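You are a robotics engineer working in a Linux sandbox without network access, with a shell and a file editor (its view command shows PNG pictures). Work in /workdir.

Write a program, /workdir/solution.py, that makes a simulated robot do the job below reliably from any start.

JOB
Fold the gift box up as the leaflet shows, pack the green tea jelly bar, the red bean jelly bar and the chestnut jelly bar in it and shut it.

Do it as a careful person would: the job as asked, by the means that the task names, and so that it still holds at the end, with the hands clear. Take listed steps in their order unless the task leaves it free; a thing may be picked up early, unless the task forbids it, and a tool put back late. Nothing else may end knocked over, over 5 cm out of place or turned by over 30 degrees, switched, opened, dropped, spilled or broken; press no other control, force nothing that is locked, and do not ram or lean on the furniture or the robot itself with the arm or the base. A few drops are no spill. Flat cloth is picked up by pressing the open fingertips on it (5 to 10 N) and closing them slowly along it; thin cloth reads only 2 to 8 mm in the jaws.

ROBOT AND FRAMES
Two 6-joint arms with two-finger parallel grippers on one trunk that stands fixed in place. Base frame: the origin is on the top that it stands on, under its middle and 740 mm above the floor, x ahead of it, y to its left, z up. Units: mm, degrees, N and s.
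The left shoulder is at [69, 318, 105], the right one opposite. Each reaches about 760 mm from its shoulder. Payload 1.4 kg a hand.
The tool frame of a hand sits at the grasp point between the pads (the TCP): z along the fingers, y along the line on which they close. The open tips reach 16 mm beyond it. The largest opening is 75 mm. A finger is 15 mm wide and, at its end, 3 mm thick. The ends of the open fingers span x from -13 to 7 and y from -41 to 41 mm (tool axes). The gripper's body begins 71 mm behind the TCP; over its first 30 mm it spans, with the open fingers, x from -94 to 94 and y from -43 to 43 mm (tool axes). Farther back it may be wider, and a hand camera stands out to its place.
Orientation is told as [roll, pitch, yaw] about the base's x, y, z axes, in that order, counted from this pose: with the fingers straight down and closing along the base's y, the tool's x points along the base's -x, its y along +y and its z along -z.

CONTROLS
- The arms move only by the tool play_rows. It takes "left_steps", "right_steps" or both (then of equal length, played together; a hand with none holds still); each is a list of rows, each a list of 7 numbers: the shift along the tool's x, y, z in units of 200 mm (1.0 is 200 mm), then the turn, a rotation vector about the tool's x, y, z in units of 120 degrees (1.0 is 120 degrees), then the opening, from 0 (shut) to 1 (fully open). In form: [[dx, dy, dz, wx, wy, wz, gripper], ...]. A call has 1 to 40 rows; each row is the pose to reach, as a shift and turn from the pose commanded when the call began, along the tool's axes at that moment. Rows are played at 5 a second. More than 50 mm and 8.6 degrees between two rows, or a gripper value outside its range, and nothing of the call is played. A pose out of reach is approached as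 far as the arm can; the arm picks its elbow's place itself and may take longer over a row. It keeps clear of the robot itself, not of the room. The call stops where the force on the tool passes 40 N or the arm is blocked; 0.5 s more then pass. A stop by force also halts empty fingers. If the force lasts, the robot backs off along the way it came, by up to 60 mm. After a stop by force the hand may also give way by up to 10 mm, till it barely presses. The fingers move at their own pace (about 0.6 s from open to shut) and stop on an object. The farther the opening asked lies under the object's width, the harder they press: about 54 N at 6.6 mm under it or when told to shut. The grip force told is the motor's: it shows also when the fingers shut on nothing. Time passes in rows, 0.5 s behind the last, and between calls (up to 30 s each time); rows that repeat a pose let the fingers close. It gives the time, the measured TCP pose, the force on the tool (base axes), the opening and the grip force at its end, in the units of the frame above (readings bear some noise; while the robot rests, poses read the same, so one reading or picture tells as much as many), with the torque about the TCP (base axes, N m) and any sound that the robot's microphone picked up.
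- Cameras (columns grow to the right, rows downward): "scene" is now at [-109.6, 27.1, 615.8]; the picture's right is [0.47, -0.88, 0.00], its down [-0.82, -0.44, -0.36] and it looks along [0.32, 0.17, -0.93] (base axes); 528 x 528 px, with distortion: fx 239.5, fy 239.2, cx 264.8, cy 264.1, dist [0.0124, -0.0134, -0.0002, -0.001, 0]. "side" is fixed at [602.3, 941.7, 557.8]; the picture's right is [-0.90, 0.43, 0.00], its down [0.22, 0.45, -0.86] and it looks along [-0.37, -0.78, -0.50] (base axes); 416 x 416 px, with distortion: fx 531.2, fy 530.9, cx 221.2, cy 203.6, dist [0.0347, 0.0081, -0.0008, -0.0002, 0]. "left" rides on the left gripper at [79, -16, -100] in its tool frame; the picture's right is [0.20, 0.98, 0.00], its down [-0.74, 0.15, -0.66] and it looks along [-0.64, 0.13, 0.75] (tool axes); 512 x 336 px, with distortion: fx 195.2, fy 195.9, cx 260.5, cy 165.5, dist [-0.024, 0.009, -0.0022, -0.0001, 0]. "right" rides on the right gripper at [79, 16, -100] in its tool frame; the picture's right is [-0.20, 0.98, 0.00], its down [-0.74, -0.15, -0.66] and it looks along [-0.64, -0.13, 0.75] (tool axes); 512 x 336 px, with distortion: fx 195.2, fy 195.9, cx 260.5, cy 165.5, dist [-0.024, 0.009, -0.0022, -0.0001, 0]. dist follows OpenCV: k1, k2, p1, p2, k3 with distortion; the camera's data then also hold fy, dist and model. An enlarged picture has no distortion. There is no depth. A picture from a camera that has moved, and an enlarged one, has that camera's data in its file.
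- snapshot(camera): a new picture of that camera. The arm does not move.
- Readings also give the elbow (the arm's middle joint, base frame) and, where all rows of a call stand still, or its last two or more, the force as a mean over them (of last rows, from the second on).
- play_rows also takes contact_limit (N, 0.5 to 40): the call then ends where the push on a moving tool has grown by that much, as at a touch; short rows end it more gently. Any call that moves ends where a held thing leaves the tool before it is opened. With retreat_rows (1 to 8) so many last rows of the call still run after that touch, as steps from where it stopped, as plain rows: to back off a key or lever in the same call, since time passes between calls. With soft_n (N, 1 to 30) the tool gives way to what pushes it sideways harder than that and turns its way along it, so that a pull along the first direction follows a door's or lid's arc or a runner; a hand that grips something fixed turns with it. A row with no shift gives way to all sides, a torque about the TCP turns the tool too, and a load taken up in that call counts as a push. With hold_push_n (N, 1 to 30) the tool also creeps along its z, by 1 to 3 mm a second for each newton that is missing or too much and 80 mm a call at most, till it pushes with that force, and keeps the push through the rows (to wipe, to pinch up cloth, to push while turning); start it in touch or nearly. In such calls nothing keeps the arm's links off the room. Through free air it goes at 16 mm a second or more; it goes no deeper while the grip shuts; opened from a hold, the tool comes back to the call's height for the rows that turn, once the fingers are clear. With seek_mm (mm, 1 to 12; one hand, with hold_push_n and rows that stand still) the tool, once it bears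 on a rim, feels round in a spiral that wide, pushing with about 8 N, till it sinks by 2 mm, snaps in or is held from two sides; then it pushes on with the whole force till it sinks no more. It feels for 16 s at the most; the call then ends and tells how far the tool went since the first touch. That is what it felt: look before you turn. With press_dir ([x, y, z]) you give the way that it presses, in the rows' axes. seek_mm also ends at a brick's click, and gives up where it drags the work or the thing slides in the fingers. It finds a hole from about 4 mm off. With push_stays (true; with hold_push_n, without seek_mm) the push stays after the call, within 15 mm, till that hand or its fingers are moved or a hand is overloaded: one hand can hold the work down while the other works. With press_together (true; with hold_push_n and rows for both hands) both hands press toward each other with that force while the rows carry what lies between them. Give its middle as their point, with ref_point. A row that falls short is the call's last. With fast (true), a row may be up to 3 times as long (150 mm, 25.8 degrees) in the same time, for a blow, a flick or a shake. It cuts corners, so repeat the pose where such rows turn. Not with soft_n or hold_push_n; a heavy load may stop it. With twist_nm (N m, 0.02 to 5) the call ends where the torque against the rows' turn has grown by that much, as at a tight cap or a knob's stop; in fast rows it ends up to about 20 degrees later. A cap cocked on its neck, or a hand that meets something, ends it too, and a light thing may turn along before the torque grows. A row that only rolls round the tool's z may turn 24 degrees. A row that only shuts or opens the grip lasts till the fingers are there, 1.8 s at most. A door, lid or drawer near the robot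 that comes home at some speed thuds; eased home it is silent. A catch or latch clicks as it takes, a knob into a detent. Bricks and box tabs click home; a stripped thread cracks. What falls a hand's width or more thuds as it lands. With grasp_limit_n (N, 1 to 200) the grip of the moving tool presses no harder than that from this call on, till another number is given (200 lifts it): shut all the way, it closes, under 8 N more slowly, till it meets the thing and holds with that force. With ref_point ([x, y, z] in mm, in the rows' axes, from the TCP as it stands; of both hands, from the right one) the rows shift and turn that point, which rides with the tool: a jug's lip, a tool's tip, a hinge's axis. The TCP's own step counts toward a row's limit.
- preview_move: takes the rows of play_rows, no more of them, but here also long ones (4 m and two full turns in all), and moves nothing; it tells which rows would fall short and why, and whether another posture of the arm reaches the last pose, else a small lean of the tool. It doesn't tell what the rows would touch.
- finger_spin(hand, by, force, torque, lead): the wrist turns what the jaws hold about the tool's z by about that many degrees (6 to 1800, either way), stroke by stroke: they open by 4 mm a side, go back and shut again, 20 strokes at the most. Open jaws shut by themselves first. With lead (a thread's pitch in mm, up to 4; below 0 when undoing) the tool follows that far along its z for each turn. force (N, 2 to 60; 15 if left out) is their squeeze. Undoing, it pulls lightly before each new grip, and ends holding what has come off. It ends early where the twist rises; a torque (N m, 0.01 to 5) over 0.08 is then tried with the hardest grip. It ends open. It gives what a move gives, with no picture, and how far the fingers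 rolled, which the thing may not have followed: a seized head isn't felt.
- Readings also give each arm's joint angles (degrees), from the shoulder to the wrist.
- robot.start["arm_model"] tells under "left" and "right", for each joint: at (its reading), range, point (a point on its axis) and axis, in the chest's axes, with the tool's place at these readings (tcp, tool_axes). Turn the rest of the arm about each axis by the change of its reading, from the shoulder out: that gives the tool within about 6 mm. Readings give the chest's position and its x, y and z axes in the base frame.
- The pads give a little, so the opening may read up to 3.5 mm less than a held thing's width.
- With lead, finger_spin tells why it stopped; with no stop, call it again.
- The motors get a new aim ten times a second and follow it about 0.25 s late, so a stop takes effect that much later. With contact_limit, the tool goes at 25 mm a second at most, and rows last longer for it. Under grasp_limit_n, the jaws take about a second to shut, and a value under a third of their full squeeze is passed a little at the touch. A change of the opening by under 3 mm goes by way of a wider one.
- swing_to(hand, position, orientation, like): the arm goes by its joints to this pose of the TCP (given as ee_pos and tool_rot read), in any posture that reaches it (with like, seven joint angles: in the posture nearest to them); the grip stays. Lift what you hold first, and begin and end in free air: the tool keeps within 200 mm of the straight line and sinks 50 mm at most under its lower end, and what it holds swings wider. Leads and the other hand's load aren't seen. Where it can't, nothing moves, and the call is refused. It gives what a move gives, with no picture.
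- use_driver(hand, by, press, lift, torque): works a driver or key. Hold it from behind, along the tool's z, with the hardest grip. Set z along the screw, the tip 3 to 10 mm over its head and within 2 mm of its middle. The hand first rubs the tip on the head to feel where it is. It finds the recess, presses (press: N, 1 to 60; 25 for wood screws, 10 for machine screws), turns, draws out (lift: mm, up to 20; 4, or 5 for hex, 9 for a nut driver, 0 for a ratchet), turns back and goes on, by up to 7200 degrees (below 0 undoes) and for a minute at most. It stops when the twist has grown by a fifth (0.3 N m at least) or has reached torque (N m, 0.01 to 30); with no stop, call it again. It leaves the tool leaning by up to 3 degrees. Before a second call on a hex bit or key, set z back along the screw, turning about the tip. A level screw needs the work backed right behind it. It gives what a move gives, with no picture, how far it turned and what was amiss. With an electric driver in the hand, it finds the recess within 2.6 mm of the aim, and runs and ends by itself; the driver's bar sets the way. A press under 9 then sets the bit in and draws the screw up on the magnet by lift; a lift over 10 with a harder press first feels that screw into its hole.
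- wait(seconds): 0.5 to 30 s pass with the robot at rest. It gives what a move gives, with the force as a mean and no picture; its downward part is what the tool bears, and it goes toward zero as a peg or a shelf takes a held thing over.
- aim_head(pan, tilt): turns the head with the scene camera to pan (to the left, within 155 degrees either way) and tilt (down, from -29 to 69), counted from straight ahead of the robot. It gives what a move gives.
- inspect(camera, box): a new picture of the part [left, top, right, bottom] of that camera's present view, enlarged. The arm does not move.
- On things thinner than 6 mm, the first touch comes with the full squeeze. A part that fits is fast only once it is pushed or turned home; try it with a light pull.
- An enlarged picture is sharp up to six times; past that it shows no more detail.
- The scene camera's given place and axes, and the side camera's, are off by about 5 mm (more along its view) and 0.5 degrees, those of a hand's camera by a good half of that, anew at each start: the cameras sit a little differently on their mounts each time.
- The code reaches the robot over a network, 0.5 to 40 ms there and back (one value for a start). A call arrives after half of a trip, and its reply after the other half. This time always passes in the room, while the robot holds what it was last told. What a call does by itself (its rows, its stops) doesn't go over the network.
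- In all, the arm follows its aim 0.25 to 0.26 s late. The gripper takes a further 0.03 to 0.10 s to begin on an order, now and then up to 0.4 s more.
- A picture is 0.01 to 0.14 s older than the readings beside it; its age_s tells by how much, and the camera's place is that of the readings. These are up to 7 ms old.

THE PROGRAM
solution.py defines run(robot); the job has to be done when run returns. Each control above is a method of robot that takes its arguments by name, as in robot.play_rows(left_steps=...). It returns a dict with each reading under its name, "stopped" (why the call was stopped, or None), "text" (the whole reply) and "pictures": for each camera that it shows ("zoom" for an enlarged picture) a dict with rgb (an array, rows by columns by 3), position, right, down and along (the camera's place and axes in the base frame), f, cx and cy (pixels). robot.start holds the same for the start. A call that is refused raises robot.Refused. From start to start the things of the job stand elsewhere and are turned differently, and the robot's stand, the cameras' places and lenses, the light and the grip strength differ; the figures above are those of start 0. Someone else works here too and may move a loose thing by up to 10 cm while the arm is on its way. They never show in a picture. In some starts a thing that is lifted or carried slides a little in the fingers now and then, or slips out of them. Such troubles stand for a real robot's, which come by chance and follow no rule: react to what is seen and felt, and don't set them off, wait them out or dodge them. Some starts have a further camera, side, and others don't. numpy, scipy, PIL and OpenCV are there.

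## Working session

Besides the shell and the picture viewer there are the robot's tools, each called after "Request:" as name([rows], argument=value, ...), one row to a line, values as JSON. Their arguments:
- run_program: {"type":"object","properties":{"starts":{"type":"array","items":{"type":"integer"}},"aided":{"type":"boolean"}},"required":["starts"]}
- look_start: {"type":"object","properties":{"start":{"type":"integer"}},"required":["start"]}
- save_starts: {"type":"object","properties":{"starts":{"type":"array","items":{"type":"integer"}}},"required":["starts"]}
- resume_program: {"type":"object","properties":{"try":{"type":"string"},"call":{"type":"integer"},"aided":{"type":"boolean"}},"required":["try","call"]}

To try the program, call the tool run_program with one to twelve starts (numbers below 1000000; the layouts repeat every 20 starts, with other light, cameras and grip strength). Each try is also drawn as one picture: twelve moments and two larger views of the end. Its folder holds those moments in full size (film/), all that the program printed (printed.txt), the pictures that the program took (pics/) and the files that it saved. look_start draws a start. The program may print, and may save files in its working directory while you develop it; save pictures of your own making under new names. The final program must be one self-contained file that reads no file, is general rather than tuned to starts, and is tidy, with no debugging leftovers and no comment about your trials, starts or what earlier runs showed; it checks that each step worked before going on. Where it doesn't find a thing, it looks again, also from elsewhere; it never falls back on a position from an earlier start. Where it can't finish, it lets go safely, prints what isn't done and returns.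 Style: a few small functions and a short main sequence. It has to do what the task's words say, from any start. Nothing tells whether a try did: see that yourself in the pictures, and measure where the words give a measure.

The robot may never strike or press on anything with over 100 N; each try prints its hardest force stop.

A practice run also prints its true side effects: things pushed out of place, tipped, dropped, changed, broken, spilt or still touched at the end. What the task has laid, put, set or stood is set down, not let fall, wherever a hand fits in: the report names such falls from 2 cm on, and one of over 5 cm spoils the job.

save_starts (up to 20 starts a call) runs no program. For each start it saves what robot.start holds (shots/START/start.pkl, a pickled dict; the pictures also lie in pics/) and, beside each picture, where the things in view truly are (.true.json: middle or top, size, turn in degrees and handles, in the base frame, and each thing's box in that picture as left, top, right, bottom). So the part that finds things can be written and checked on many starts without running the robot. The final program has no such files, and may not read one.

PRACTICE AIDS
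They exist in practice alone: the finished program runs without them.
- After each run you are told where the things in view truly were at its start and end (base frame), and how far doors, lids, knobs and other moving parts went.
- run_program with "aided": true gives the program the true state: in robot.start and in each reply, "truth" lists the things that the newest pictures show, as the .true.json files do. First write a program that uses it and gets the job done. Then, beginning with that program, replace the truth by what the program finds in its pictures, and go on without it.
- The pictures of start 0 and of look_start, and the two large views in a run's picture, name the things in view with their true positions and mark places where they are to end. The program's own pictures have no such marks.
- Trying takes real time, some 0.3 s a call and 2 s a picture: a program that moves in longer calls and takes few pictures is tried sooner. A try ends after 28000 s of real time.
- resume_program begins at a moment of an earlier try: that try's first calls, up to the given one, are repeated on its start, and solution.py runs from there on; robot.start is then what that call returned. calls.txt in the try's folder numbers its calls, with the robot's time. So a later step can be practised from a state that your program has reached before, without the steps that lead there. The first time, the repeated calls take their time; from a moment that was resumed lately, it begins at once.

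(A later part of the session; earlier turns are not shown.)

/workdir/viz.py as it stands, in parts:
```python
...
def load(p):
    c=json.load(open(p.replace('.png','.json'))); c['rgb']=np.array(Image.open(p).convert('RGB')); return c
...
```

Request:
run_program(starts=[1,2,5,9,11,19], aided=true)

```text
start 1: the program ran to its end; ended at 72 s after 56 calls; force stops 0; side effects: none; picture: runs/060_start1/film.png
truly, at the start (base frame, mm): gift box middle [209.0, 67.0, 1.0], turned 89.0 degrees; green tea jelly bar middle [210.0, 605.0, 13.0], turned -173.0 degrees; gift box inside top [205.0, 67.0, 2.0], turned 89.0 degrees; red bean jelly bar middle [215.0, 534.0, 13.0], turned -180.0 degrees; chestnut jelly bar middle [220.0, 462.0, 13.0], turned -174.0 degrees; gift box right front ear middle [291.0, 184.0, 1.0], turned to -0.0 degrees (shut 90.0, open 0.0); gift box right inner wall middle [212.0, 245.0, 1.0], turned to 0.0 degrees (shut 90.0, open 0.0); gift box right wall top middle [212.0, 218.0, 1.0], turned to 0.0 degrees (shut 90.0, open 0.0); gift box right outer wall middle [211.0, 189.0, 1.0], turned to 0.0 degrees (shut 90.0, open 0.0); gift box front wall middle [290.0, 66.0, 1.0], turned to 0.0 degrees (shut 90.0, open 0.0); gift box left inner wall middle [205.0, -111.0, 1.0], turned to 0.0 degrees (shut 90.0, open 0.0); gift box left front ear middle [286.0, -52.0, 1.0], turned to -0.0 degrees (shut 90.0, open 0.0); gift box right back ear middle [131.0, 187.0, 1.0], turned to 0.0 degrees (shut 90.0, open 0.0); gift box left wall top middle [205.0, -83.0, 1.0], turned to 0.0 degrees (shut 90.0, open 0.0); sweets tray middle [215.0, 534.0, 6.0], turned -176.0 degrees; gift box left outer wall middle [206.0, -55.0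, 1.0], turned to -0.0 degrees (shut 90.0, open 0.0)
truly, at the end (base frame, mm): gift box middle [218.0, 66.0, 1.0], turned 89.0 degrees; green tea jelly bar middle [210.0, 605.0, 13.0], turned -173.0 degrees; gift box inside top [214.0, 66.0, 2.0], turned 89.0 degrees; red bean jelly bar middle [215.0, 534.0, 13.0], turned -180.0 degrees; chestnut jelly bar middle [220.0, 462.0, 13.0], turned -174.0 degrees; gift box right front ear middle [301.0, 182.0, 1.0], turned to 0.0 degrees (shut 90.0, open 0.0); gift box right inner wall middle [222.0, 244.0, 1.0], turned to 0.0 degrees (shut 90.0, open 0.0); gift box right wall top middle [222.0, 216.0, 1.0], turned to 0.0 degrees (shut 90.0, open 0.0); gift box right outer wall middle [221.0, 188.0, 1.0], turned to 0.0 degrees (shut 90.0, open 0.0); gift box left inner wall middle [214.0, -112.0, 1.0], turned to -0.0 degrees (shut 90.0, open 0.0); gift box right back ear middle [140.0, 186.0, 1.0], turned to 0.0 degrees (shut 90.0, open 0.0); gift box front wall middle [300.0, 64.0, 1.0], turned to 0.1 degrees (shut 90.0, open 0.0); gift box left wall top middle [215.0, -84.0, 1.0], turned to -0.0 degrees (shut 90.0, open 0.0); gift box left front ear middle [296.0, -54.0, 1.0], turned to 0.0 degrees (shut 90.0, open 0.0); gift box left outer wall middle [215.0, -56.0, 1.0], turned to 0.0 degrees (shut 90.0, open 0.0); gift box back wall middle [136.0, 68.0, 1.0], turned to -0.0 degrees (shut 90.0, open 0.0)
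truly, parts that move: gift box right front ear turns from 90 (shut) to 0 (open) degrees: -0 at the start, -0 to -0 on the way, 0 at the end; gift box right inner wall turns from 90 (shut) to 0 (open) degrees: 0 at the start, 0 to 0 on the way, 0 at the end; gift box right wall top turns from 90 (shut) to 0 (open) degrees: 0 at the start, 0 to 0 on the way, 0 at the end; gift box right outer wall turns from 90 (shut) to 0 (open) degrees: 0 at the start, 0 to 0 on the way, 0 at the end; gift box front wall turns from 90 (shut) to 0 (open) degrees: 0 at the start, 0 to 0.1 on the way, 0.1 at the end; gift box left inner wall turns from 90 (shut) to 0 (open) degrees: 0 at the start, 0 to 0 on the way, -0 at the end; gift box left front ear turns from 90 (shut) to 0 (open) degrees: -0 at the start, -0 to -0 on the way, 0 at the end; gift box right back ear turns from 90 (shut) to 0 (open) degrees: 0 at the start, 0 to 0 on the way, 0 at the end

start 2: the program ran to its end; ended at 69 s after 56 calls; force stops 0; side effects: none; picture: runs/060_start2/film.png
truly, at the start (base frame, mm): gift box middle [185.0, 75.0, 1.0], turned 112.0 degrees; green tea jelly bar middle [184.0, 463.0, 13.0], turned 69.0 degrees; gift box inside top [181.0, 73.0, 2.0], turned 112.0 degrees; red bean jelly bar middle [118.0, 493.0, 13.0], turned 62.0 degrees; chestnut jelly bar middle [53.0, 522.0, 13.0], turned 68.0 degrees; gift box right front ear middle [215.0, 214.0, 1.0], turned to -0.0 degrees (shut 90.0, open 0.0); gift box front wall middle [260.0, 105.0, 1.0], turned to 0.0 degrees (shut 90.0, open 0.0); gift box left inner wall middle [252.0, -90.0, 1.0], turned to 0.0 degrees (shut 90.0, open 0.0); gift box right outer wall middle [138.0, 188.0, 1.0],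 turned to 0.0 degrees (shut 90.0, open 0.0); gift box right wall top middle [128.0, 214.0, 1.0], turned to 0.0 degrees (shut 90.0, open 0.0); gift box left wall top middle [241.0, -65.0, 1.0], turned to 0.0 degrees (shut 90.0, open 0.0); gift box right inner wall middle [117.0, 240.0, 1.0], turned to 0.0 degrees (shut 90.0, open 0.0); gift box left front ear middle [304.0, -4.0, 1.0], turned to -0.0 degrees (shut 90.0, open 0.0); gift box left outer wall middle [231.0, -38.0, 1.0], turned to -0.0 degrees (shut 90.0, open 0.0); gift box left back ear middle [155.0, -65.0, 1.0], turned to 0.0 degrees (shut 90.0, open 0.0); sweets tray middle [118.0, 493.0, 6.0], turned 66.0 degrees
truly, at the end (base frame, mm): gift box middle [195.0, 72.0, 1.0], turned 112.0 degrees; green tea jelly bar middle [184.0, 463.0, 13.0], turned 69.0 degrees; gift box inside top [191.0, 70.0, 2.0], turned 112.0 degrees; red bean jelly bar middle [118.0, 493.0, 13.0], turned 62.0 degrees; chestnut jelly bar middle [53.0, 522.0, 13.0], turned 68.0 degrees; gift box right front ear middle [225.0, 211.0, 1.0], turned to 0.0 degrees (shut 90.0, open 0.0); gift box front wall middle [271.0, 102.0, 1.0], turned to 0.1 degrees (shut 90.0, open 0.0); gift box right outer wall middle [149.0, 185.0, 1.0], turned to 0.0 degrees (shut 90.0, open 0.0); gift box right wall top middle [139.0, 211.0, 1.0], turned to 0.0 degrees (shut 90.0, open 0.0); gift box left inner wall middle [261.0, -94.0, 1.0], turned to -0.0 degrees (shut 90.0, open 0.0); gift box right inner wall middle [128.0, 237.0, 1.0], turned to 0.0 degrees (shut 90.0, open 0.0); gift box left wall top middle [251.0, -68.0, 1.0], turned to -0.0 degrees (shut 90.0, open 0.0); gift box left outer wall middle [240.0, -42.0, 1.0], turned to 0.0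 degrees (shut 90.0, open 0.0); gift box left back ear middle [164.0, -68.0, 1.0], turned to 0.0 degrees (shut 90.0, open 0.0); gift box right back ear middle [76.0, 151.0, 1.0], turned to 0.0 degrees (shut 90.0, open 0.0); gift box left front ear middle [313.0, -8.0, 1.0], turned to 0.0 degrees (shut 90.0, open 0.0)
truly, parts that move: gift box right front ear turns from 90 (shut) to 0 (open) degrees: -0 at the start, -0 to -0 on the way, 0 at the end; gift box front wall turns from 90 (shut) to 0 (open) degrees: 0 at the start, 0 to 0.1 on the way, 0.1 at the end; gift box left inner wall turns from 90 (shut) to 0 (open) degrees: 0 at the start, 0 to 0 on the way, -0 at the end; gift box right outer wall turns from 90 (shut) to 0 (open) degrees: 0 at the start, 0 to 0 on the way, 0 at the end; gift box right wall top turns from 90 (shut) to 0 (open) degrees: 0 at the start, 0 to 0 on the way, 0 at the end; gift box left wall top turns from 90 (shut) to 0 (open) degrees: 0 at the start, 0 to 0 on the way, -0 at the end; gift box right inner wall turns from 90 (shut) to 0 (open) degrees: 0 at the start, 0 to 0 on the way, 0 at the end; gift box left front ear turns from 90 (shut) to 0 (open) degrees: -0 at the start, -0 to -0 on the way, 0 at the end

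start 5: the program ran to its end; ended at 71 s after 56 calls; force stops 0; side effects: none; picture: runs/060_start5/film.png
truly, at the start (base frame, mm): gift box middle [185.0, 85.0, 1.0], turned 86.0 degrees; green tea jelly bar middle [242.0, 516.0, 13.0], turned 176.0 degrees; gift box inside top [181.0, 86.0, 2.0], turned 86.0 degrees; red bean jelly bar middle [233.0, 445.0, 13.0], turned 169.0 degrees; chestnut jelly bar middle [224.0, 374.0, 13.0], turned 175.0 degrees; sweets tray middle [233.0, 445.0, 6.0], turned 173.0 degrees; gift box left front ear middle [257.0, -38.0, 1.0], turned to -0.0 degrees (shut 90.0, open 0.0); gift box left inner wall middle [173.0, -92.0, 1.0], turned to 0.0 degrees (shut 90.0, open 0.0); gift box left wall top middle [175.0, -64.0, 1.0], turned to 0.0 degrees (shut 90.0, open 0.0); gift box left outer wall middle [177.0, -36.0, 1.0], turned to -0.0 degrees (shut 90.0, open 0.0); gift box right inner wall middle [197.0, 263.0, 1.0], turned to 0.0 degrees (shut 90.0, open 0.0); lotus root dish middle [70.0, 467.0, -245.0], turned -48.0 degrees; gift box front wall middle [267.0, 80.0, 1.0], turned to 0.0 degrees (shut 90.0, open 0.0); gift box left back ear middle [97.0, -27.0, 1.0], turned to 0.0 degrees (shut 90.0, open 0.0); gift box right wall top middle [195.0, 235.0, 1.0], turned to 0.0 degrees (shut 90.0, open 0.0)
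truly, at the end (base frame, mm): gift box middle [192.0, 83.0, 1.0], turned 86.0 degrees; green tea jelly bar middle [242.0, 516.0, 13.0], turned 176.0 degrees; gift box inside top [188.0, 84.0, 2.0], turned 86.0 degrees; red bean jelly bar middle [233.0, 445.0, 13.0], turned 169.0 degrees; chestnut jelly bar middle [224.0, 374.0, 13.0], turned 175.0 degrees; gift box right front ear middle [281.0, 195.0, 1.0], turned to 0.0 degrees (shut 90.0, open 0.0); gift box right inner wall middle [205.0, 261.0, 1.0], turned to -0.0 degrees (shut 90.0, open 0.0); gift box right wall top middle [203.0, 233.0, 1.0], turned to -0.0 degrees (shut 90.0, open 0.0); gift box right outer wall middle [201.0, 205.0, 1.0], turned to 0.0 degrees (shut 90.0, open 0.0); gift box front wall middle [274.0, 78.0, 1.0], turned to 0.1 degrees (shut 90.0, open 0.0); gift box right back ear middle [120.0, 206.0, 1.0], turned to 0.0 degrees (shut 90.0, open 0.0); gift box left inner wall middle [180.0, -94.0, 1.0], turned to -0.0 degrees (shut 90.0, open 0.0); sweets tray middle [233.0, 445.0, 6.0], turned 173.0 degrees; gift box left front ear middle [265.0, -40.0, 1.0], turned to 0.0 degrees (shut 90.0, open 0.0); gift box left wall top middle [182.0, -67.0, 1.0], turned to -0.0 degrees (shut 90.0, open 0.0); gift box left outer wall middle [184.0, -38.0, 1.0], turned to 0.0 degrees (shut 90.0, open 0.0)
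truly, parts that move: gift box left front ear turns from 90 (shut) to 0 (open) degrees: -0 at the start, -0 to -0 on the way, 0 at the end; gift box left inner wall turns from 90 (shut) to 0 (open) degrees: 0 at the start, 0 to 0 on the way, -0 at the end; gift box left wall top turns from 90 (shut) to 0 (open) degrees: 0 at the start, 0 to 0 on the way, -0 at the end; gift box left outer wall turns from 90 (shut) to 0 (open) degrees: -0 at the start, -0 to -0 on the way, 0 at the end; gift box right inner wall turns from 90 (shut) to 0 (open) degrees: 0 at the start, 0 to 0 on the way, -0 at the end; gift box front wall turns from 90 (shut) to 0 (open) degrees: 0 at the start, 0 to 0.1 on the way, 0.1 at the end; gift box left back ear turns from 90 (shut) to 0 (open) degrees: 0 at the start, 0 to 0 on the way, 0 at the end; gift box right wall top turns from 90 (shut) to 0 (open) degrees: 0 at the start, 0 to 0 on the way, -0 at the end

start 9: the program ran to its end; ended at 71 s after 56 calls; force stops 0; side effects: none; picture: runs/060_start9/film.png
truly, at the start (base frame, mm): gift box middle [174.0, 103.0, 1.0], turned 62.0 degrees; green tea jelly bar middle [59.0, 466.0, 13.0], turned -95.0 degrees; gift box inside top [170.0, 104.0, 2.0], turned 62.0 degrees; red bean jelly bar middle [130.0, 456.0, 13.0], turned -102.0 degrees; chestnut jelly bar middle [201.0, 446.0, 13.0], turned -96.0 degrees; gift box right inner wall middle [258.0, 260.0, 1.0], turned to 0.0 degrees (shut 90.0, open 0.0); gift box right front ear middle [300.0, 168.0, 1.0], turned to -0.0 degrees (shut 90.0, open 0.0); gift box right wall top middle [245.0, 235.0, 1.0], turned to 0.0 degrees (shut 90.0, open 0.0); gift box right outer wall middle [231.0, 210.0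, 1.0], turned to 0.0 degrees (shut 90.0, open 0.0); gift box right back ear middle [158.0, 244.0, 1.0], turned to 0.0 degrees (shut 90.0, open 0.0); gift box front wall middle [246.0, 64.0, 1.0], turned to 0.0 degrees (shut 90.0, open 0.0); sweets tray middle [130.0, 456.0, 6.0], turned -98.0 degrees; gift box right lid wing middle [79.0, 275.0, 1.0], turned to 0.0 degrees (shut 90.0, open 0.0); gift box left front ear middle [189.0, -39.0, 1.0], turned to -0.0 degrees (shut 90.0, open 0.0); gift box back wall middle [101.0, 141.0, 1.0], turned to -0.0 degrees (shut 90.0, open 0.0); gift box lid middle [30.0, 180.0, 1.0], turned to -0.0 degrees (shut 90.0, open 0.0)
truly, at the end (base frame, mm): gift box middle [183.0, 97.0, 1.0], turned 62.0 degrees; green tea jelly bar middle [59.0, 466.0, 13.0], turned -95.0 degrees; gift box inside top [179.0, 99.0, 2.0], turned 62.0 degrees; red bean jelly bar middle [130.0, 456.0, 13.0], turned -102.0 degrees; chestnut jelly bar middle [201.0, 446.0, 13.0], turned -96.0 degrees; gift box right inner wall middle [267.0, 254.0, 1.0], turned to -0.0 degrees (shut 90.0, open 0.0); gift box right wall top middle [254.0, 229.0, 1.0], turned to -0.0 degrees (shut 90.0, open 0.0); gift box right outer wall middle [241.0, 204.0, 1.0], turned to 0.0 degrees (shut 90.0, open 0.0); gift box right front ear middle [310.0, 163.0, 1.0], turned to 0.0 degrees (shut 90.0, open 0.0); gift box right back ear middle [168.0, 239.0, 1.0], turned to 0.1 degrees (shut 90.0, open 0.0); gift box front wall middle [255.0, 58.0, 1.0], turned to 0.1 degrees (shut 90.0, open 0.0); gift box right lid wing middle [88.0, 269.0, 1.0], turned to 0.0 degrees (shut 90.0, open 0.0); gift box back wall middle [111.0, 136.0, 1.0], turned to -0.0 degrees (shut 90.0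, open 0.0); gift box left front ear middle [198.0, -45.0, 1.0], turned to 0.0 degrees (shut 90.0, open 0.0); sweets tray middle [130.0, 456.0, 6.0], turned -98.0 degrees; gift box lid middle [39.0, 174.0, 1.0], turned to 0.0 degrees (shut 90.0, open 0.0)
truly, parts that move: gift box right inner wall turns from 90 (shut) to 0 (open) degrees: 0 at the start, 0 to 0 on the way, -0 at the end; gift box right front ear turns from 90 (shut) to 0 (open) degrees: -0 at the start, -0 to -0 on the way, 0 at the end; gift box right wall top turns from 90 (shut) to 0 (open) degrees: 0 at the start, 0 to 0 on the way, -0 at the end; gift box right outer wall turns from 90 (shut) to 0 (open) degrees: 0 at the start, 0 to 0 on the way, 0 at the end; gift box right back ear turns from 90 (shut) to 0 (open) degrees: 0 at the start, 0 to 0.1 on the way, 0.1 at the end; gift box front wall turns from 90 (shut) to 0 (open) degrees: 0 at the start, 0 to 0.1 on the way, 0.1 at the end; gift box right lid wing turns from 90 (shut) to 0 (open) degrees: 0 at the start, 0 to 0 on the way, 0 at the end; gift box left front ear turns from 90 (shut) to 0 (open) degrees: -0 at the start, -0 to -0 on the way, 0 at the end

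start 11: the program crashed; ended at 45 s after 43 calls; force stops 1, the hardest at 40 N; side effects: none; picture: runs/060_start11/film.png
truly, at the start (base frame, mm): gift box middle [201.0, 118.0, 1.0], turned 109.0 degrees; green tea jelly bar middle [83.0, 497.0, 13.0], turned -103.0 degrees; gift box inside top [197.0, 116.0, 2.0], turned 109.0 degrees; red bean jelly bar middle [153.0, 477.0, 13.0], turned -110.0 degrees; chestnut jelly bar middle [222.0, 458.0, 13.0], turned -104.0 degrees; gift box right front ear middle [237.0, 256.0, 1.0], turned to -0.0 degrees (shut 90.0, open 0.0); gift box front wall middle [278.0, 145.0, 1.0], turned to 0.0 degrees (shut 90.0, open 0.0); gift box right outer wall middle [160.0, 233.0, 1.0], turned to 0.0 degrees (shut 90.0, open 0.0); gift box right wall top middle [151.0, 259.0, 1.0], turned to 0.0 degrees (shut 90.0, open 0.0); gift box right inner wall middle [142.0, 286.0, 1.0], turned to 0.0 degrees (shut 90.0, open 0.0); gift box left front ear middle [316.0, 33.0, 1.0], turned to -0.0 degrees (shut 90.0, open 0.0); gift box left inner wall middle [260.0, -50.0, 1.0], turned to 0.0 degrees (shut 90.0, open 0.0); sweets tray middle [153.0, 477.0, 6.0], turned -106.0 degrees; gift box left wall top middle [250.0, -24.0, 1.0], turned to 0.0 degrees (shut 90.0, open 0.0); gift box right back ear middle [86.0, 202.0, 1.0], turned to 0.0 degrees (shut 90.0, open 0.0); gift box left outer wall middle [241.0, 3.0, 1.0], turned to -0.0 degrees (shut 90.0, open 0.0)
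truly, at the end (base frame, mm): gift box middle [218.0, 104.0, 1.0], turned 108.0 degrees; green tea jelly bar middle [83.0, 497.0, 13.0], turned -103.0 degrees; gift box inside top [214.0, 103.0, 2.0], turned 108.0 degrees; red bean jelly bar middle [153.0, 477.0, 13.0], turned -110.0 degrees; chestnut jelly bar middle [222.0, 458.0, 13.0], turned -104.0 degrees; gift box front wall middle [295.0, 130.0, 1.0], turned to 0.2 degrees (shut 90.0, open 0.0); gift box right front ear middle [256.0, 241.0, 1.0], turned to 0.1 degrees (shut 90.0, open 0.0); gift box right outer wall middle [179.0, 220.0, 1.0], turned to 0.1 degrees (shut 90.0, open 0.0); gift box back wall middle [140.0, 78.0, 1.0], turned to -0.0 degrees (shut 90.0, open 0.0); gift box right wall top middle [170.0, 246.0, 1.0], turned to -0.0 degrees (shut 90.0, open 0.0); gift box left front ear middle [331.0, 18.0, 1.0], turned to 0.0 degrees (shut 90.0, open 0.0); gift box left outer wall middle [256.0, -12.0, 1.0], turned to 0.1 degrees (shut 90.0, open 0.0); gift box right back ear middle [104.0, 190.0, 1.0], turned to 0.0 degrees (shut 90.0, open 0.0); gift box right inner wall middle [161.0, 273.0, 1.0], turned to -0.0 degrees (shut 90.0, open 0.0); gift box left wall top middle [265.0, -39.0, 1.0], turned to -0.0 degrees (shut 90.0, open 0.0); gift box left back ear middle [179.0, -33.0, 1.0], turned to 0.1 degrees (shut 90.0, open 0.0)
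truly, parts that move: gift box right front ear turns from 90 (shut) to 0 (open) degrees: -0 at the start, -0 to 0.1 on the way, 0.1 at the end; gift box front wall turns from 90 (shut) to 0 (open) degrees: 0 at the start, 0 to 0.2 on the way, 0.2 at the end; gift box right outer wall turns from 90 (shut) to 0 (open) degrees: 0 at the start, 0 to 0.1 on the way, 0.1 at the end; gift box right wall top turns from 90 (shut) to 0 (open) degrees: 0 at the start, 0 to 0 on the way, -0 at the end; gift box right inner wall turns from 90 (shut) to 0 (open) degrees: 0 at the start, 0 to 0 on the way, -0 at the end; gift box left front ear turns from 90 (shut) to 0 (open) degrees: -0 at the start, -0 to -0 on the way, 0 at the end; gift box left inner wall turns from 90 (shut) to 0 (open) degrees: 0 at the start, 0 to 0 on the way, -0 at the end; gift box left wall top turns from 90 (shut) to 0 (open) degrees: 0 at the start, 0 to 0 on the way, -0 at the end
!! [] stopped in row 8 (left hand): the force on the tool passed its limit at 40 N (the readings are from after the stop); the commanded pose is now the measured one
#43 STOP: l tip[246. 103.  30.] F[ 0. -1.  0.] r tip[302. 250.  99.] F[ 0. -0.  1.] g43 box(218,104,1|18,0)
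Traceback (most recent call last):
  File "solution.py", line 18, in run
    g.go(**{h:[W(40)]}); q0=g.q(h); g.go(**{h:[W(-12)]},step=8,hold=1); T.append((h,lean,cam,g.q(h),g.k[h].ik(*g.cmd[h],g.q(h))[0],np.array(g.r[h+'_force']))); g.go(**{h:[W(40)]})
                                    ~~~~^^^^^^^^^^^^^^^^^^^^^^^^^^^^^^
  File "/workdir/mv.py", line 74, in go
    if s.strict: s.rep('STOP',L,R); raise SystemError('stop')
                                    ^^^^^^^^^^^^^^^^^^^^^^^^^
SystemError: stop

start 19: the program crashed; ended at 63 s after 53 calls; force stops 0; side effects: none; picture: runs/060_start19/film.png
truly, at the start (base frame, mm): gift box middle [151.0, -131.0, 1.0], turned 104.0 degrees; green tea jelly bar middle [192.0, 168.0, 13.0], turned 97.0 degrees; gift box inside top [147.0, -132.0, 2.0], turned 104.0 degrees; red bean jelly bar middle [120.0, 162.0, 13.0], turned 90.0 degrees; chestnut jelly bar middle [49.0, 157.0, 13.0], turned 96.0 degrees; gift box left front ear middle [257.0, -227.0, 1.0], turned to -0.0 degrees (shut 90.0, open 0.0); gift box left inner wall middle [194.0, -304.0, 1.0], turned to 0.0 degrees (shut 90.0, open 0.0); gift box left wall top middle [187.0, -277.0, 1.0], turned to 0.0 degrees (shut 90.0, open 0.0); gift box left outer wall middle [180.0, -250.0, 1.0], turned to -0.0 degrees (shut 90.0, open 0.0); gift box front wall middle [230.0, -112.0, 1.0], turned to 0.0 degrees (shut 90.0, open 0.0); gift box left back ear middle [101.0, -265.0, 1.0], turned to 0.0 degrees (shut 90.0, open 0.0); sweets tray middle [120.0, 162.0, 6.0], turned 94.0 degrees; gift box right front ear middle [201.0, 2.0, 1.0], turned to -0.0 degrees (shut 90.0, open 0.0); gift box back wall middle [71.0, -151.0, 1.0], turned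 to -0.0 degrees (shut 90.0, open 0.0); gift box left lid wing middle [16.0, -275.0, 1.0], turned to 0.0 degrees (shut 90.0, open 0.0); gift box right inner wall middle [108.0, 41.0, 1.0], turned to 0.0 degrees (shut 90.0, open 0.0)
truly, at the end (base frame, mm): gift box middle [153.0, -135.0, 1.0], turned 104.0 degrees; green tea jelly bar middle [192.0, 168.0, 13.0], turned 97.0 degrees; gift box inside top [149.0, -135.0, 2.0], turned 104.0 degrees; red bean jelly bar middle [120.0, 162.0, 13.0], turned 90.0 degrees; chestnut jelly bar middle [49.0, 157.0, 13.0], turned 96.0 degrees; gift box front wall middle [232.0, -115.0, 1.0], turned to 0.0 degrees (shut 90.0, open 0.0); gift box back wall middle [73.0, -154.0, 1.0], turned to 0.0 degrees (shut 90.0, open 0.0); gift box left outer wall middle [182.0, -253.0, 1.0], turned to 0.0 degrees (shut 90.0, open 0.0); gift box left front ear middle [259.0, -230.0, 1.0], turned to 0.0 degrees (shut 90.0, open 0.0); gift box left wall top middle [189.0, -281.0, 1.0], turned to -0.0 degrees (shut 90.0, open 0.0); gift box right outer wall middle [124.0, -16.0, 1.0], turned to 0.0 degrees (shut 90.0, open 0.0); gift box left back ear middle [103.0, -268.0, 1.0], turned to 0.0 degrees (shut 90.0, open 0.0); gift box right front ear middle [203.0, -1.0, 1.0], turned to 0.0 degrees (shut 90.0, open 0.0); gift box right back ear middle [47.0, -39.0, 1.0], turned to 0.0 degrees (shut 90.0, open 0.0); gift box left inner wall middle [195.0, -308.0, 1.0], turned to -0.0 degrees (shut 90.0, open 0.0); gift box right wall top middle [117.0, 11.0, 1.0], turned to -0.0 degrees (shut 90.0, open 0.0)
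truly, parts that move: gift box left front ear turns from 90 (shut) to 0 (open) degrees: -0 at the start, -0 to -0 on the way, 0 at the end; gift box left inner wall turns from 90 (shut) to 0 (open) degrees: 0 at the start, 0 to 0 on the way, -0 at the end; gift box left wall top turns from 90 (shut) to 0 (open) degrees: 0 at the start, 0 to 0 on the way, -0 at the end; gift box left outer wall turns from 90 (shut) to 0 (open) degrees: -0 at the start, -0 to -0 on the way, 0 at the end; gift box front wall turns from 90 (shut) to 0 (open) degrees: 0 at the start, 0 to 0 on the way, 0 at the end; gift box left back ear turns from 90 (shut) to 0 (open) degrees: 0 at the start, 0 to 0 on the way, 0 at the end; gift box right front ear turns from 90 (shut) to 0 (open) degrees: -0 at the start, -0 to -0 on the way, 0 at the end; gift box back wall turns from 90 (shut) to 0 (open) degrees: -0 at the start, -0 to -0 on the way, 0 at the end
!! ["right hand out of reach, approached as far as the arm can: row 6 (row 6: the arm would meet the robot's body; short by 1.0 mm and 6.0 degrees)"] None
#53 STOP: l tip[301. 250. 101.] F[-0. -0.  0.] g38 r tip[176. 131.  40.] F[ 1. -0.  1.] g42 box(153,-135,1|14,0)
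Traceback (most recent call last):
  File "solution.py", line 18, in run
    g.go(**{h:[W(40)]}); q0=g.q(h); g.go(**{h:[W(-12)]},step=8,hold=1); T.append((h,lean,cam,g.q(h),g.k[h].ik(*g.cmd[h],g.q(h))[0],np.array(g.r[h+'_force']))); g.go(**{h:[W(40)]})
    ~~~~^^^^^^^^^^^^^^^
  File "/workdir/mv.py", line 74, in go
    if s.strict: s.rep('STOP',L,R); raise SystemError('stop')
                                    ^^^^^^^^^^^^^^^^^^^^^^^^^
SystemError: stop
```

```bash
cd /workdir; ls runs | tail -6
```

```text
060_start1
060_start11
060_start19
060_start2
060_start5
060_start9
```

```bash
cd /workdir; ls runs/060_start*/cal.pkl; python3 viz.py 060_start2 4 260 ":22" >/dev/null; cat > t11.py <<'E'
import pickle,glob; from fit import *; from kin import Kin
np.set_printoptions(precision=2,suppress=True,linewidth=200)
def grav(k,q):
    p,R,Ax,P,_=k.fk(q,True)
    com=[(1,1.47,(P[1]+P[2])/2),(2,.98,(P[2]+P[3])/2),(3,.47,(P[3]+P[4])/2),(4,.4,(P[4]+P[5])/2),(5,.6,p+R@A(-44,0,-90))]
    return np.array([sum(m*9.81e-3*np.cross(c-P[j],[0,0,-1])@Ax[j] for i,m,c in com if i>=j) for j in range(6)])
if __name__=='__main__':
  for f in sorted(glob.glob('runs/060_start*/cal.pkl'))[:2]:
    st,t,D,T=pickle.load(open(f,'rb')); print(f)
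    for h in HANDS:
        k=Kin(st,h); prev=None
        for d in D:
            if d[0]==h:
                _,c,q,qc,F=d; print(h[0],q.round(),'q-qc',q-qc,'dir',np.sign(q-prev).astype(int) if prev is not None else '',' g',grav(k,q).round(1),'dp',(k.fk(q)[0]-k.fk(qc)[0]).round(1)); prev=q
E
python3 t11.py
```

```text
runs/060_start1/cal.pkl
runs/060_start2/cal.pkl
runs/060_start5/cal.pkl
runs/060_start9/cal.pkl
runs/060_start1/cal.pkl
l [ 38.  -4. 114.  65.  82.  38.] q-qc [-0.25  0.81 -0.77  0.37  0.06 -0.56] dir   g [ 0.   4.5  5.1  0.3  0.1 -0. ] dp [2.5 0.  0.1]
l [ 15. -18. 142.  39.  43.  23.] q-qc [ 0.16  0.01 -0.24  0.22  0.54  0.31] dir [-1 -1  1 -1 -1 -1]  g [ 0.   2.6  5.1  0.5  0.4 -0. ] dp [ 0.5  0.1 -0.1]
l [ 35. -48. 151.  32.  73.  33.] q-qc [-0.58 -0.12 -0.06 -0.17 -0.6  -0.11] dir [ 1 -1  1 -1  1  1]  g [ 0.  -0.1  6.   1.1  0.1 -0. ] dp [ 1.1 -0.   1.7]
l [ 26. -22. 136.  42.  51. -54.] q-qc [-0.11 -0.31  0.47 -0.27  0.3   0.41] dir [-1  1 -1  1 -1 -1]  g [0.  2.4 5.5 0.7 0.3 0. ] dp [-0.4  1.5 -1.5]
l [ 68. -26. 133.  48. 107. -26.] q-qc [-0.12 -0.31  0.48 -0.49 -0.12 -0.37] dir [ 1 -1 -1  1  1  1]  g [ 0.   2.   5.6  0.7 -0.1  0. ] dp [ 0.3  0.2 -1. ]
l [  50.   -8.  116.   68.   87. -100.] q-qc [ 0.01  0.07  0.09 -0.1   0.42  0.07] dir [-1  1 -1  1 -1 -1]  g [0.  4.  5.1 0.3 0.  0. ] dp [ 0.9  0.8 -0.4]
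l [ 29.  -0. 115.  63.  57. -80.] q-qc [-0.08 -0.07 -0.27  0.34  0.13 -0.48] dir [-1  1 -1 -1 -1  1]  g [ 0.   4.9  5.   0.2  0.3 -0. ] dp [0.8 0.5 1.3]
l [ 12.  -2. 132.  47.  35. -36.] q-qc [ 0.15 -0.11 -0.2   0.38  0.4  -0.13] dir [-1 -1  1 -1 -1  1]  g [ 0.   4.3  4.6  0.2  0.4 -0. ] dp [-0.3  0.4  0.3]
l [ 41. -10. 127.  50.  75. -47.] q-qc [-0.25  0.09  0.12  0.11 -0.28  0.15] dir [ 1 -1 -1  1  1 -1]  g [ 0.   3.8  5.2  0.5  0.1 -0. ] dp [-0.8  0.9 -0.9]
l [ 38.  -5. 114.  64.  82.  38.] q-qc [ 0.17 -0.07 -0.08 -0.07 -0.21 -0.32] dir [-1  1 -1  1  1  1]  g [ 0.   4.4  5.2  0.3  0.1 -0. ] dp [-0.4 -1.1  0.7]
r [ 38.  -5. 114.  65.  82.  38.] q-qc [-0.45  0.46 -0.3   0.37  0.1  -0.36] dir   g [ 0.   4.5  5.1  0.3  0.1 -0. ] dp [ 1.5 -1.8 -0.6]
r [ 15. -18. 142.  39.  43.  22.] q-qc [ 0.03 -0.46  0.12  0.28  0.34  0.05] dir [-1 -1  1 -1 -1 -1]  g [ 0.   2.5  5.1  0.5  0.4 -0. ] dp [-1.  -0.7  0. ]
r [ 36. -48. 150.  33.  74.  33.] q-qc [-0.33 -0.05 -0.57  0.86 -0.22  0.  ] dir [ 1 -1  1 -1  1  1]  g [ 0.  -0.1  6.   1.1  0.1 -0. ] dp [-0.3 -1.   2.2]
r [ 27. -22. 136.  41.  51. -54.] q-qc [ 0.07 -0.08  0.2  -0.47  0.32  0.34] dir [-1  1 -1  1 -1 -1]  g [0.  2.4 5.5 0.7 0.3 0. ] dp [ 0.9 -0.1 -0.6]
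r [ 67. -26. 134.  48. 107. -26.] q-qc [-0.25 -0.49  0.62 -0.37 -0.14 -0.2 ] dir [ 1 -1 -1  1  1  1]  g [ 0.   1.9  5.6  0.7 -0.1  0. ] dp [ 0.1 -1.5 -1.4]
r [  50.   -8.  116.   68.   87. -100.] q-qc [-0.13  0.18 -0.14 -0.14  0.19  0.05] dir [-1  1 -1  1 -1 -1]  g [0.  4.  5.1 0.3 0.  0. ] dp [1.6 0.1 0.1]
r [ 30.  -0. 115.  63.  57. -81.] q-qc [ 0.05 -0.03 -0.42  0.6   0.32 -0.68] dir [-1  1 -1 -1 -1  1]  g [0.  4.9 5.  0.2 0.3 0. ] dp [ 0.5 -0.6  1.6]
r [ 12.  -2. 132.  47.  34. -37.] q-qc [-0.08  0.24 -0.04  0.17  0.2  -0.53] dir [-1 -1  1 -1 -1  1]  g [ 0.   4.3  4.6  0.2  0.4 -0. ] dp [ 0.1 -0.9 -1.3]
r [ 41.  -9. 127.  50.  75. -47.] q-qc [-0.23  0.26 -0.04  0.18 -0.09  0.34] dir [ 1 -1 -1  1  1 -1]  g [0.  3.8 5.2 0.5 0.1 0. ] dp [-0.3 -1.  -0.9]
r [ 38.  -5. 115.  64.  82.  38.] q-qc [ 0.1  -0.12  0.06 -0.27 -0.25 -0.48] dir [-1  1 -1  1  1  1]  g [ 0.   4.4  5.2  0.3  0.1 -0. ] dp [-0.1  1.   0.3]
runs/060_start2/cal.pkl
l [ 38.  -5. 115.  64.  82.  38.] q-qc [-0.   -0.09  0.6  -0.42  0.06 -0.21] dir   g [ 0.   4.4  5.1  0.3  0.1 -0. ] dp [-0.7  0.9 -2.4]
l [ 15. -18. 142.  39.  42.  22.] q-qc [-0.14 -0.23 -0.08  0.1   0.05 -0.25] dir [-1 -1  1 -1 -1 -1]  g [ 0.   2.5  5.1  0.5  0.4 -0. ] dp [0.6 0.5 0.7]
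l [ 36. -48. 151.  32.  74.  33.] q-qc [ 0.02 -0.25  0.08  0.13 -0.2   0.06] dir [ 1 -1  1 -1  1  1]  g [ 0.  -0.2  6.   1.1  0.1 -0. ] dp [-1.1 -0.   0.2]
l [ 27. -22. 136.  42.  51. -55.] q-qc [ 0.03 -0.08  0.29 -0.16 -0.03 -0.08] dir [-1  1 -1  1 -1 -1]  g [ 0.   2.4  5.5  0.7  0.3 -0. ] dp [-0.7  0.2 -1.1]
l [ 68. -26. 133.  48. 107. -26.] q-qc [-0.05 -0.21  0.52 -0.38 -0.06 -0.24] dir [ 1 -1 -1  1  1  1]  g [ 0.   2.   5.6  0.7 -0.1 -0. ] dp [-0.1  0.7 -1.7]
l [  50.   -8.  116.   68.   87. -100.] q-qc [-0.01 -0.18  0.28 -0.33  0.37  0.06] dir [-1  1 -1  1 -1 -1]  g [ 0.   4.   5.1  0.3  0.  -0. ] dp [ 0.9  0.7 -0.2]
l [ 30.  -0. 115.  63.  57. -80.] q-qc [ 0.04 -0.13 -0.05  0.35  0.19 -0.29] dir [-1  1 -1 -1 -1  1]  g [ 0.   4.9  5.   0.2  0.3 -0. ] dp [-0.6  0.8  0.6]
l [ 12.  -2. 132.  47.  34. -36.] q-qc [-0.03  0.34 -0.34  0.39  0.24 -0.43] dir [-1 -1  1 -1 -1  1]  g [ 0.   4.3  4.6  0.2  0.4 -0. ] dp [ 0.7  0.6 -0.5]
l [ 41.  -9. 127.  50.  75. -47.] q-qc [-0.05  0.32 -0.14  0.16 -0.31  0.05] dir [ 1 -1 -1  1  1 -1]  g [ 0.   3.9  5.2  0.5  0.1 -0. ] dp [-0.6 -0.4 -0.6]
l [ 38.  -5. 115.  64.  82.  38.] q-qc [-0.02 -0.02  0.33 -0.39 -0.19 -0.31] dir [-1  1 -1  1  1  1]  g [ 0.   4.4  5.1  0.3  0.1 -0. ] dp [-0.2 -0.2 -1.3]
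r [ 38.  -5. 114.  65.  82.  38.] q-qc [-0.34  0.12 -0.26  0.19  0.09 -0.45] dir   g [0.  4.4 5.1 0.3 0.1 0. ] dp [ 1.6 -1.2  0.5]
r [ 15. -18. 142.  39.  42.  23.] q-qc [-0.02 -0.11 -0.21  0.12  0.05  0.26] dir [-1 -1  1 -1 -1 -1]  g [0.  2.6 5.1 0.5 0.4 0. ] dp [0.7 0.2 1.2]
r [ 35. -48. 151.  32.  74.  32.] q-qc [-0.61 -0.07  0.09  0.11 -0.54 -0.21] dir [ 1 -1  1 -1  1  1]  g [ 0.  -0.1  6.   1.1  0.1 -0. ] dp [ 0.2 -1.  -0.2]
r [ 27. -22. 136.  41.  51. -54.] q-qc [ 0.14 -0.5   0.44 -0.37  0.24  0.58] dir [-1  1 -1  1 -1 -1]  g [ 0.   2.4  5.5  0.7  0.3 -0. ] dp [-0.9 -0.3 -0.4]
r [ 68. -26. 133.  49. 107. -26.] q-qc [-0.01 -0.12  0.22  0.15 -0.15  0.11] dir [ 1 -1 -1  1  1  1]  g [ 0.   2.   5.6  0.7 -0.1 -0. ] dp [-1.  -1.2 -1.1]
r [  50.   -8.  116.   68.   87. -100.] q-qc [ 0.06 -0.25  0.35 -0.09  0.12  0.25] dir [-1  1 -1  1 -1 -1]  g [ 0.   3.9  5.1  0.3  0.  -0. ] dp [-0.8 -1.1 -0.5]
r [ 29.  -0. 115.  63.  57. -80.] q-qc [-0.13 -0.24 -0.29  0.14  0.09 -0.39] dir [-1  1 -1 -1 -1  1]  g [ 0.   4.9  5.   0.2  0.3 -0. ] dp [ 1.7 -0.1  2.2]
r [ 13.  -2. 132.  47.  35. -36.] q-qc [ 0.3   0.15 -0.39  0.24  0.41 -0.03] dir [-1 -1  1 -1 -1  1]  g [ 0.   4.3  4.6  0.2  0.4 -0. ] dp [0.5 0.4 0.1]
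r [ 41. -10. 127.  50.  75. -47.] q-qc [-0.42  0.01 -0.05  0.32 -0.25 -0.  ] dir [ 1 -1 -1  1  1 -1]  g [ 0.   3.8  5.2  0.5  0.1 -0. ] dp [-0.1 -1.5  0.1]
r [ 38.  -5. 115.  64.  82.  38.] q-qc [-0.14 -0.02  0.11 -0.29 -0.11 -0.64] dir [-1  1 -1  1  1  1]  g [0.  4.4 5.1 0.3 0.1 0. ] dp [ 0.8 -0.2 -0.5]
```

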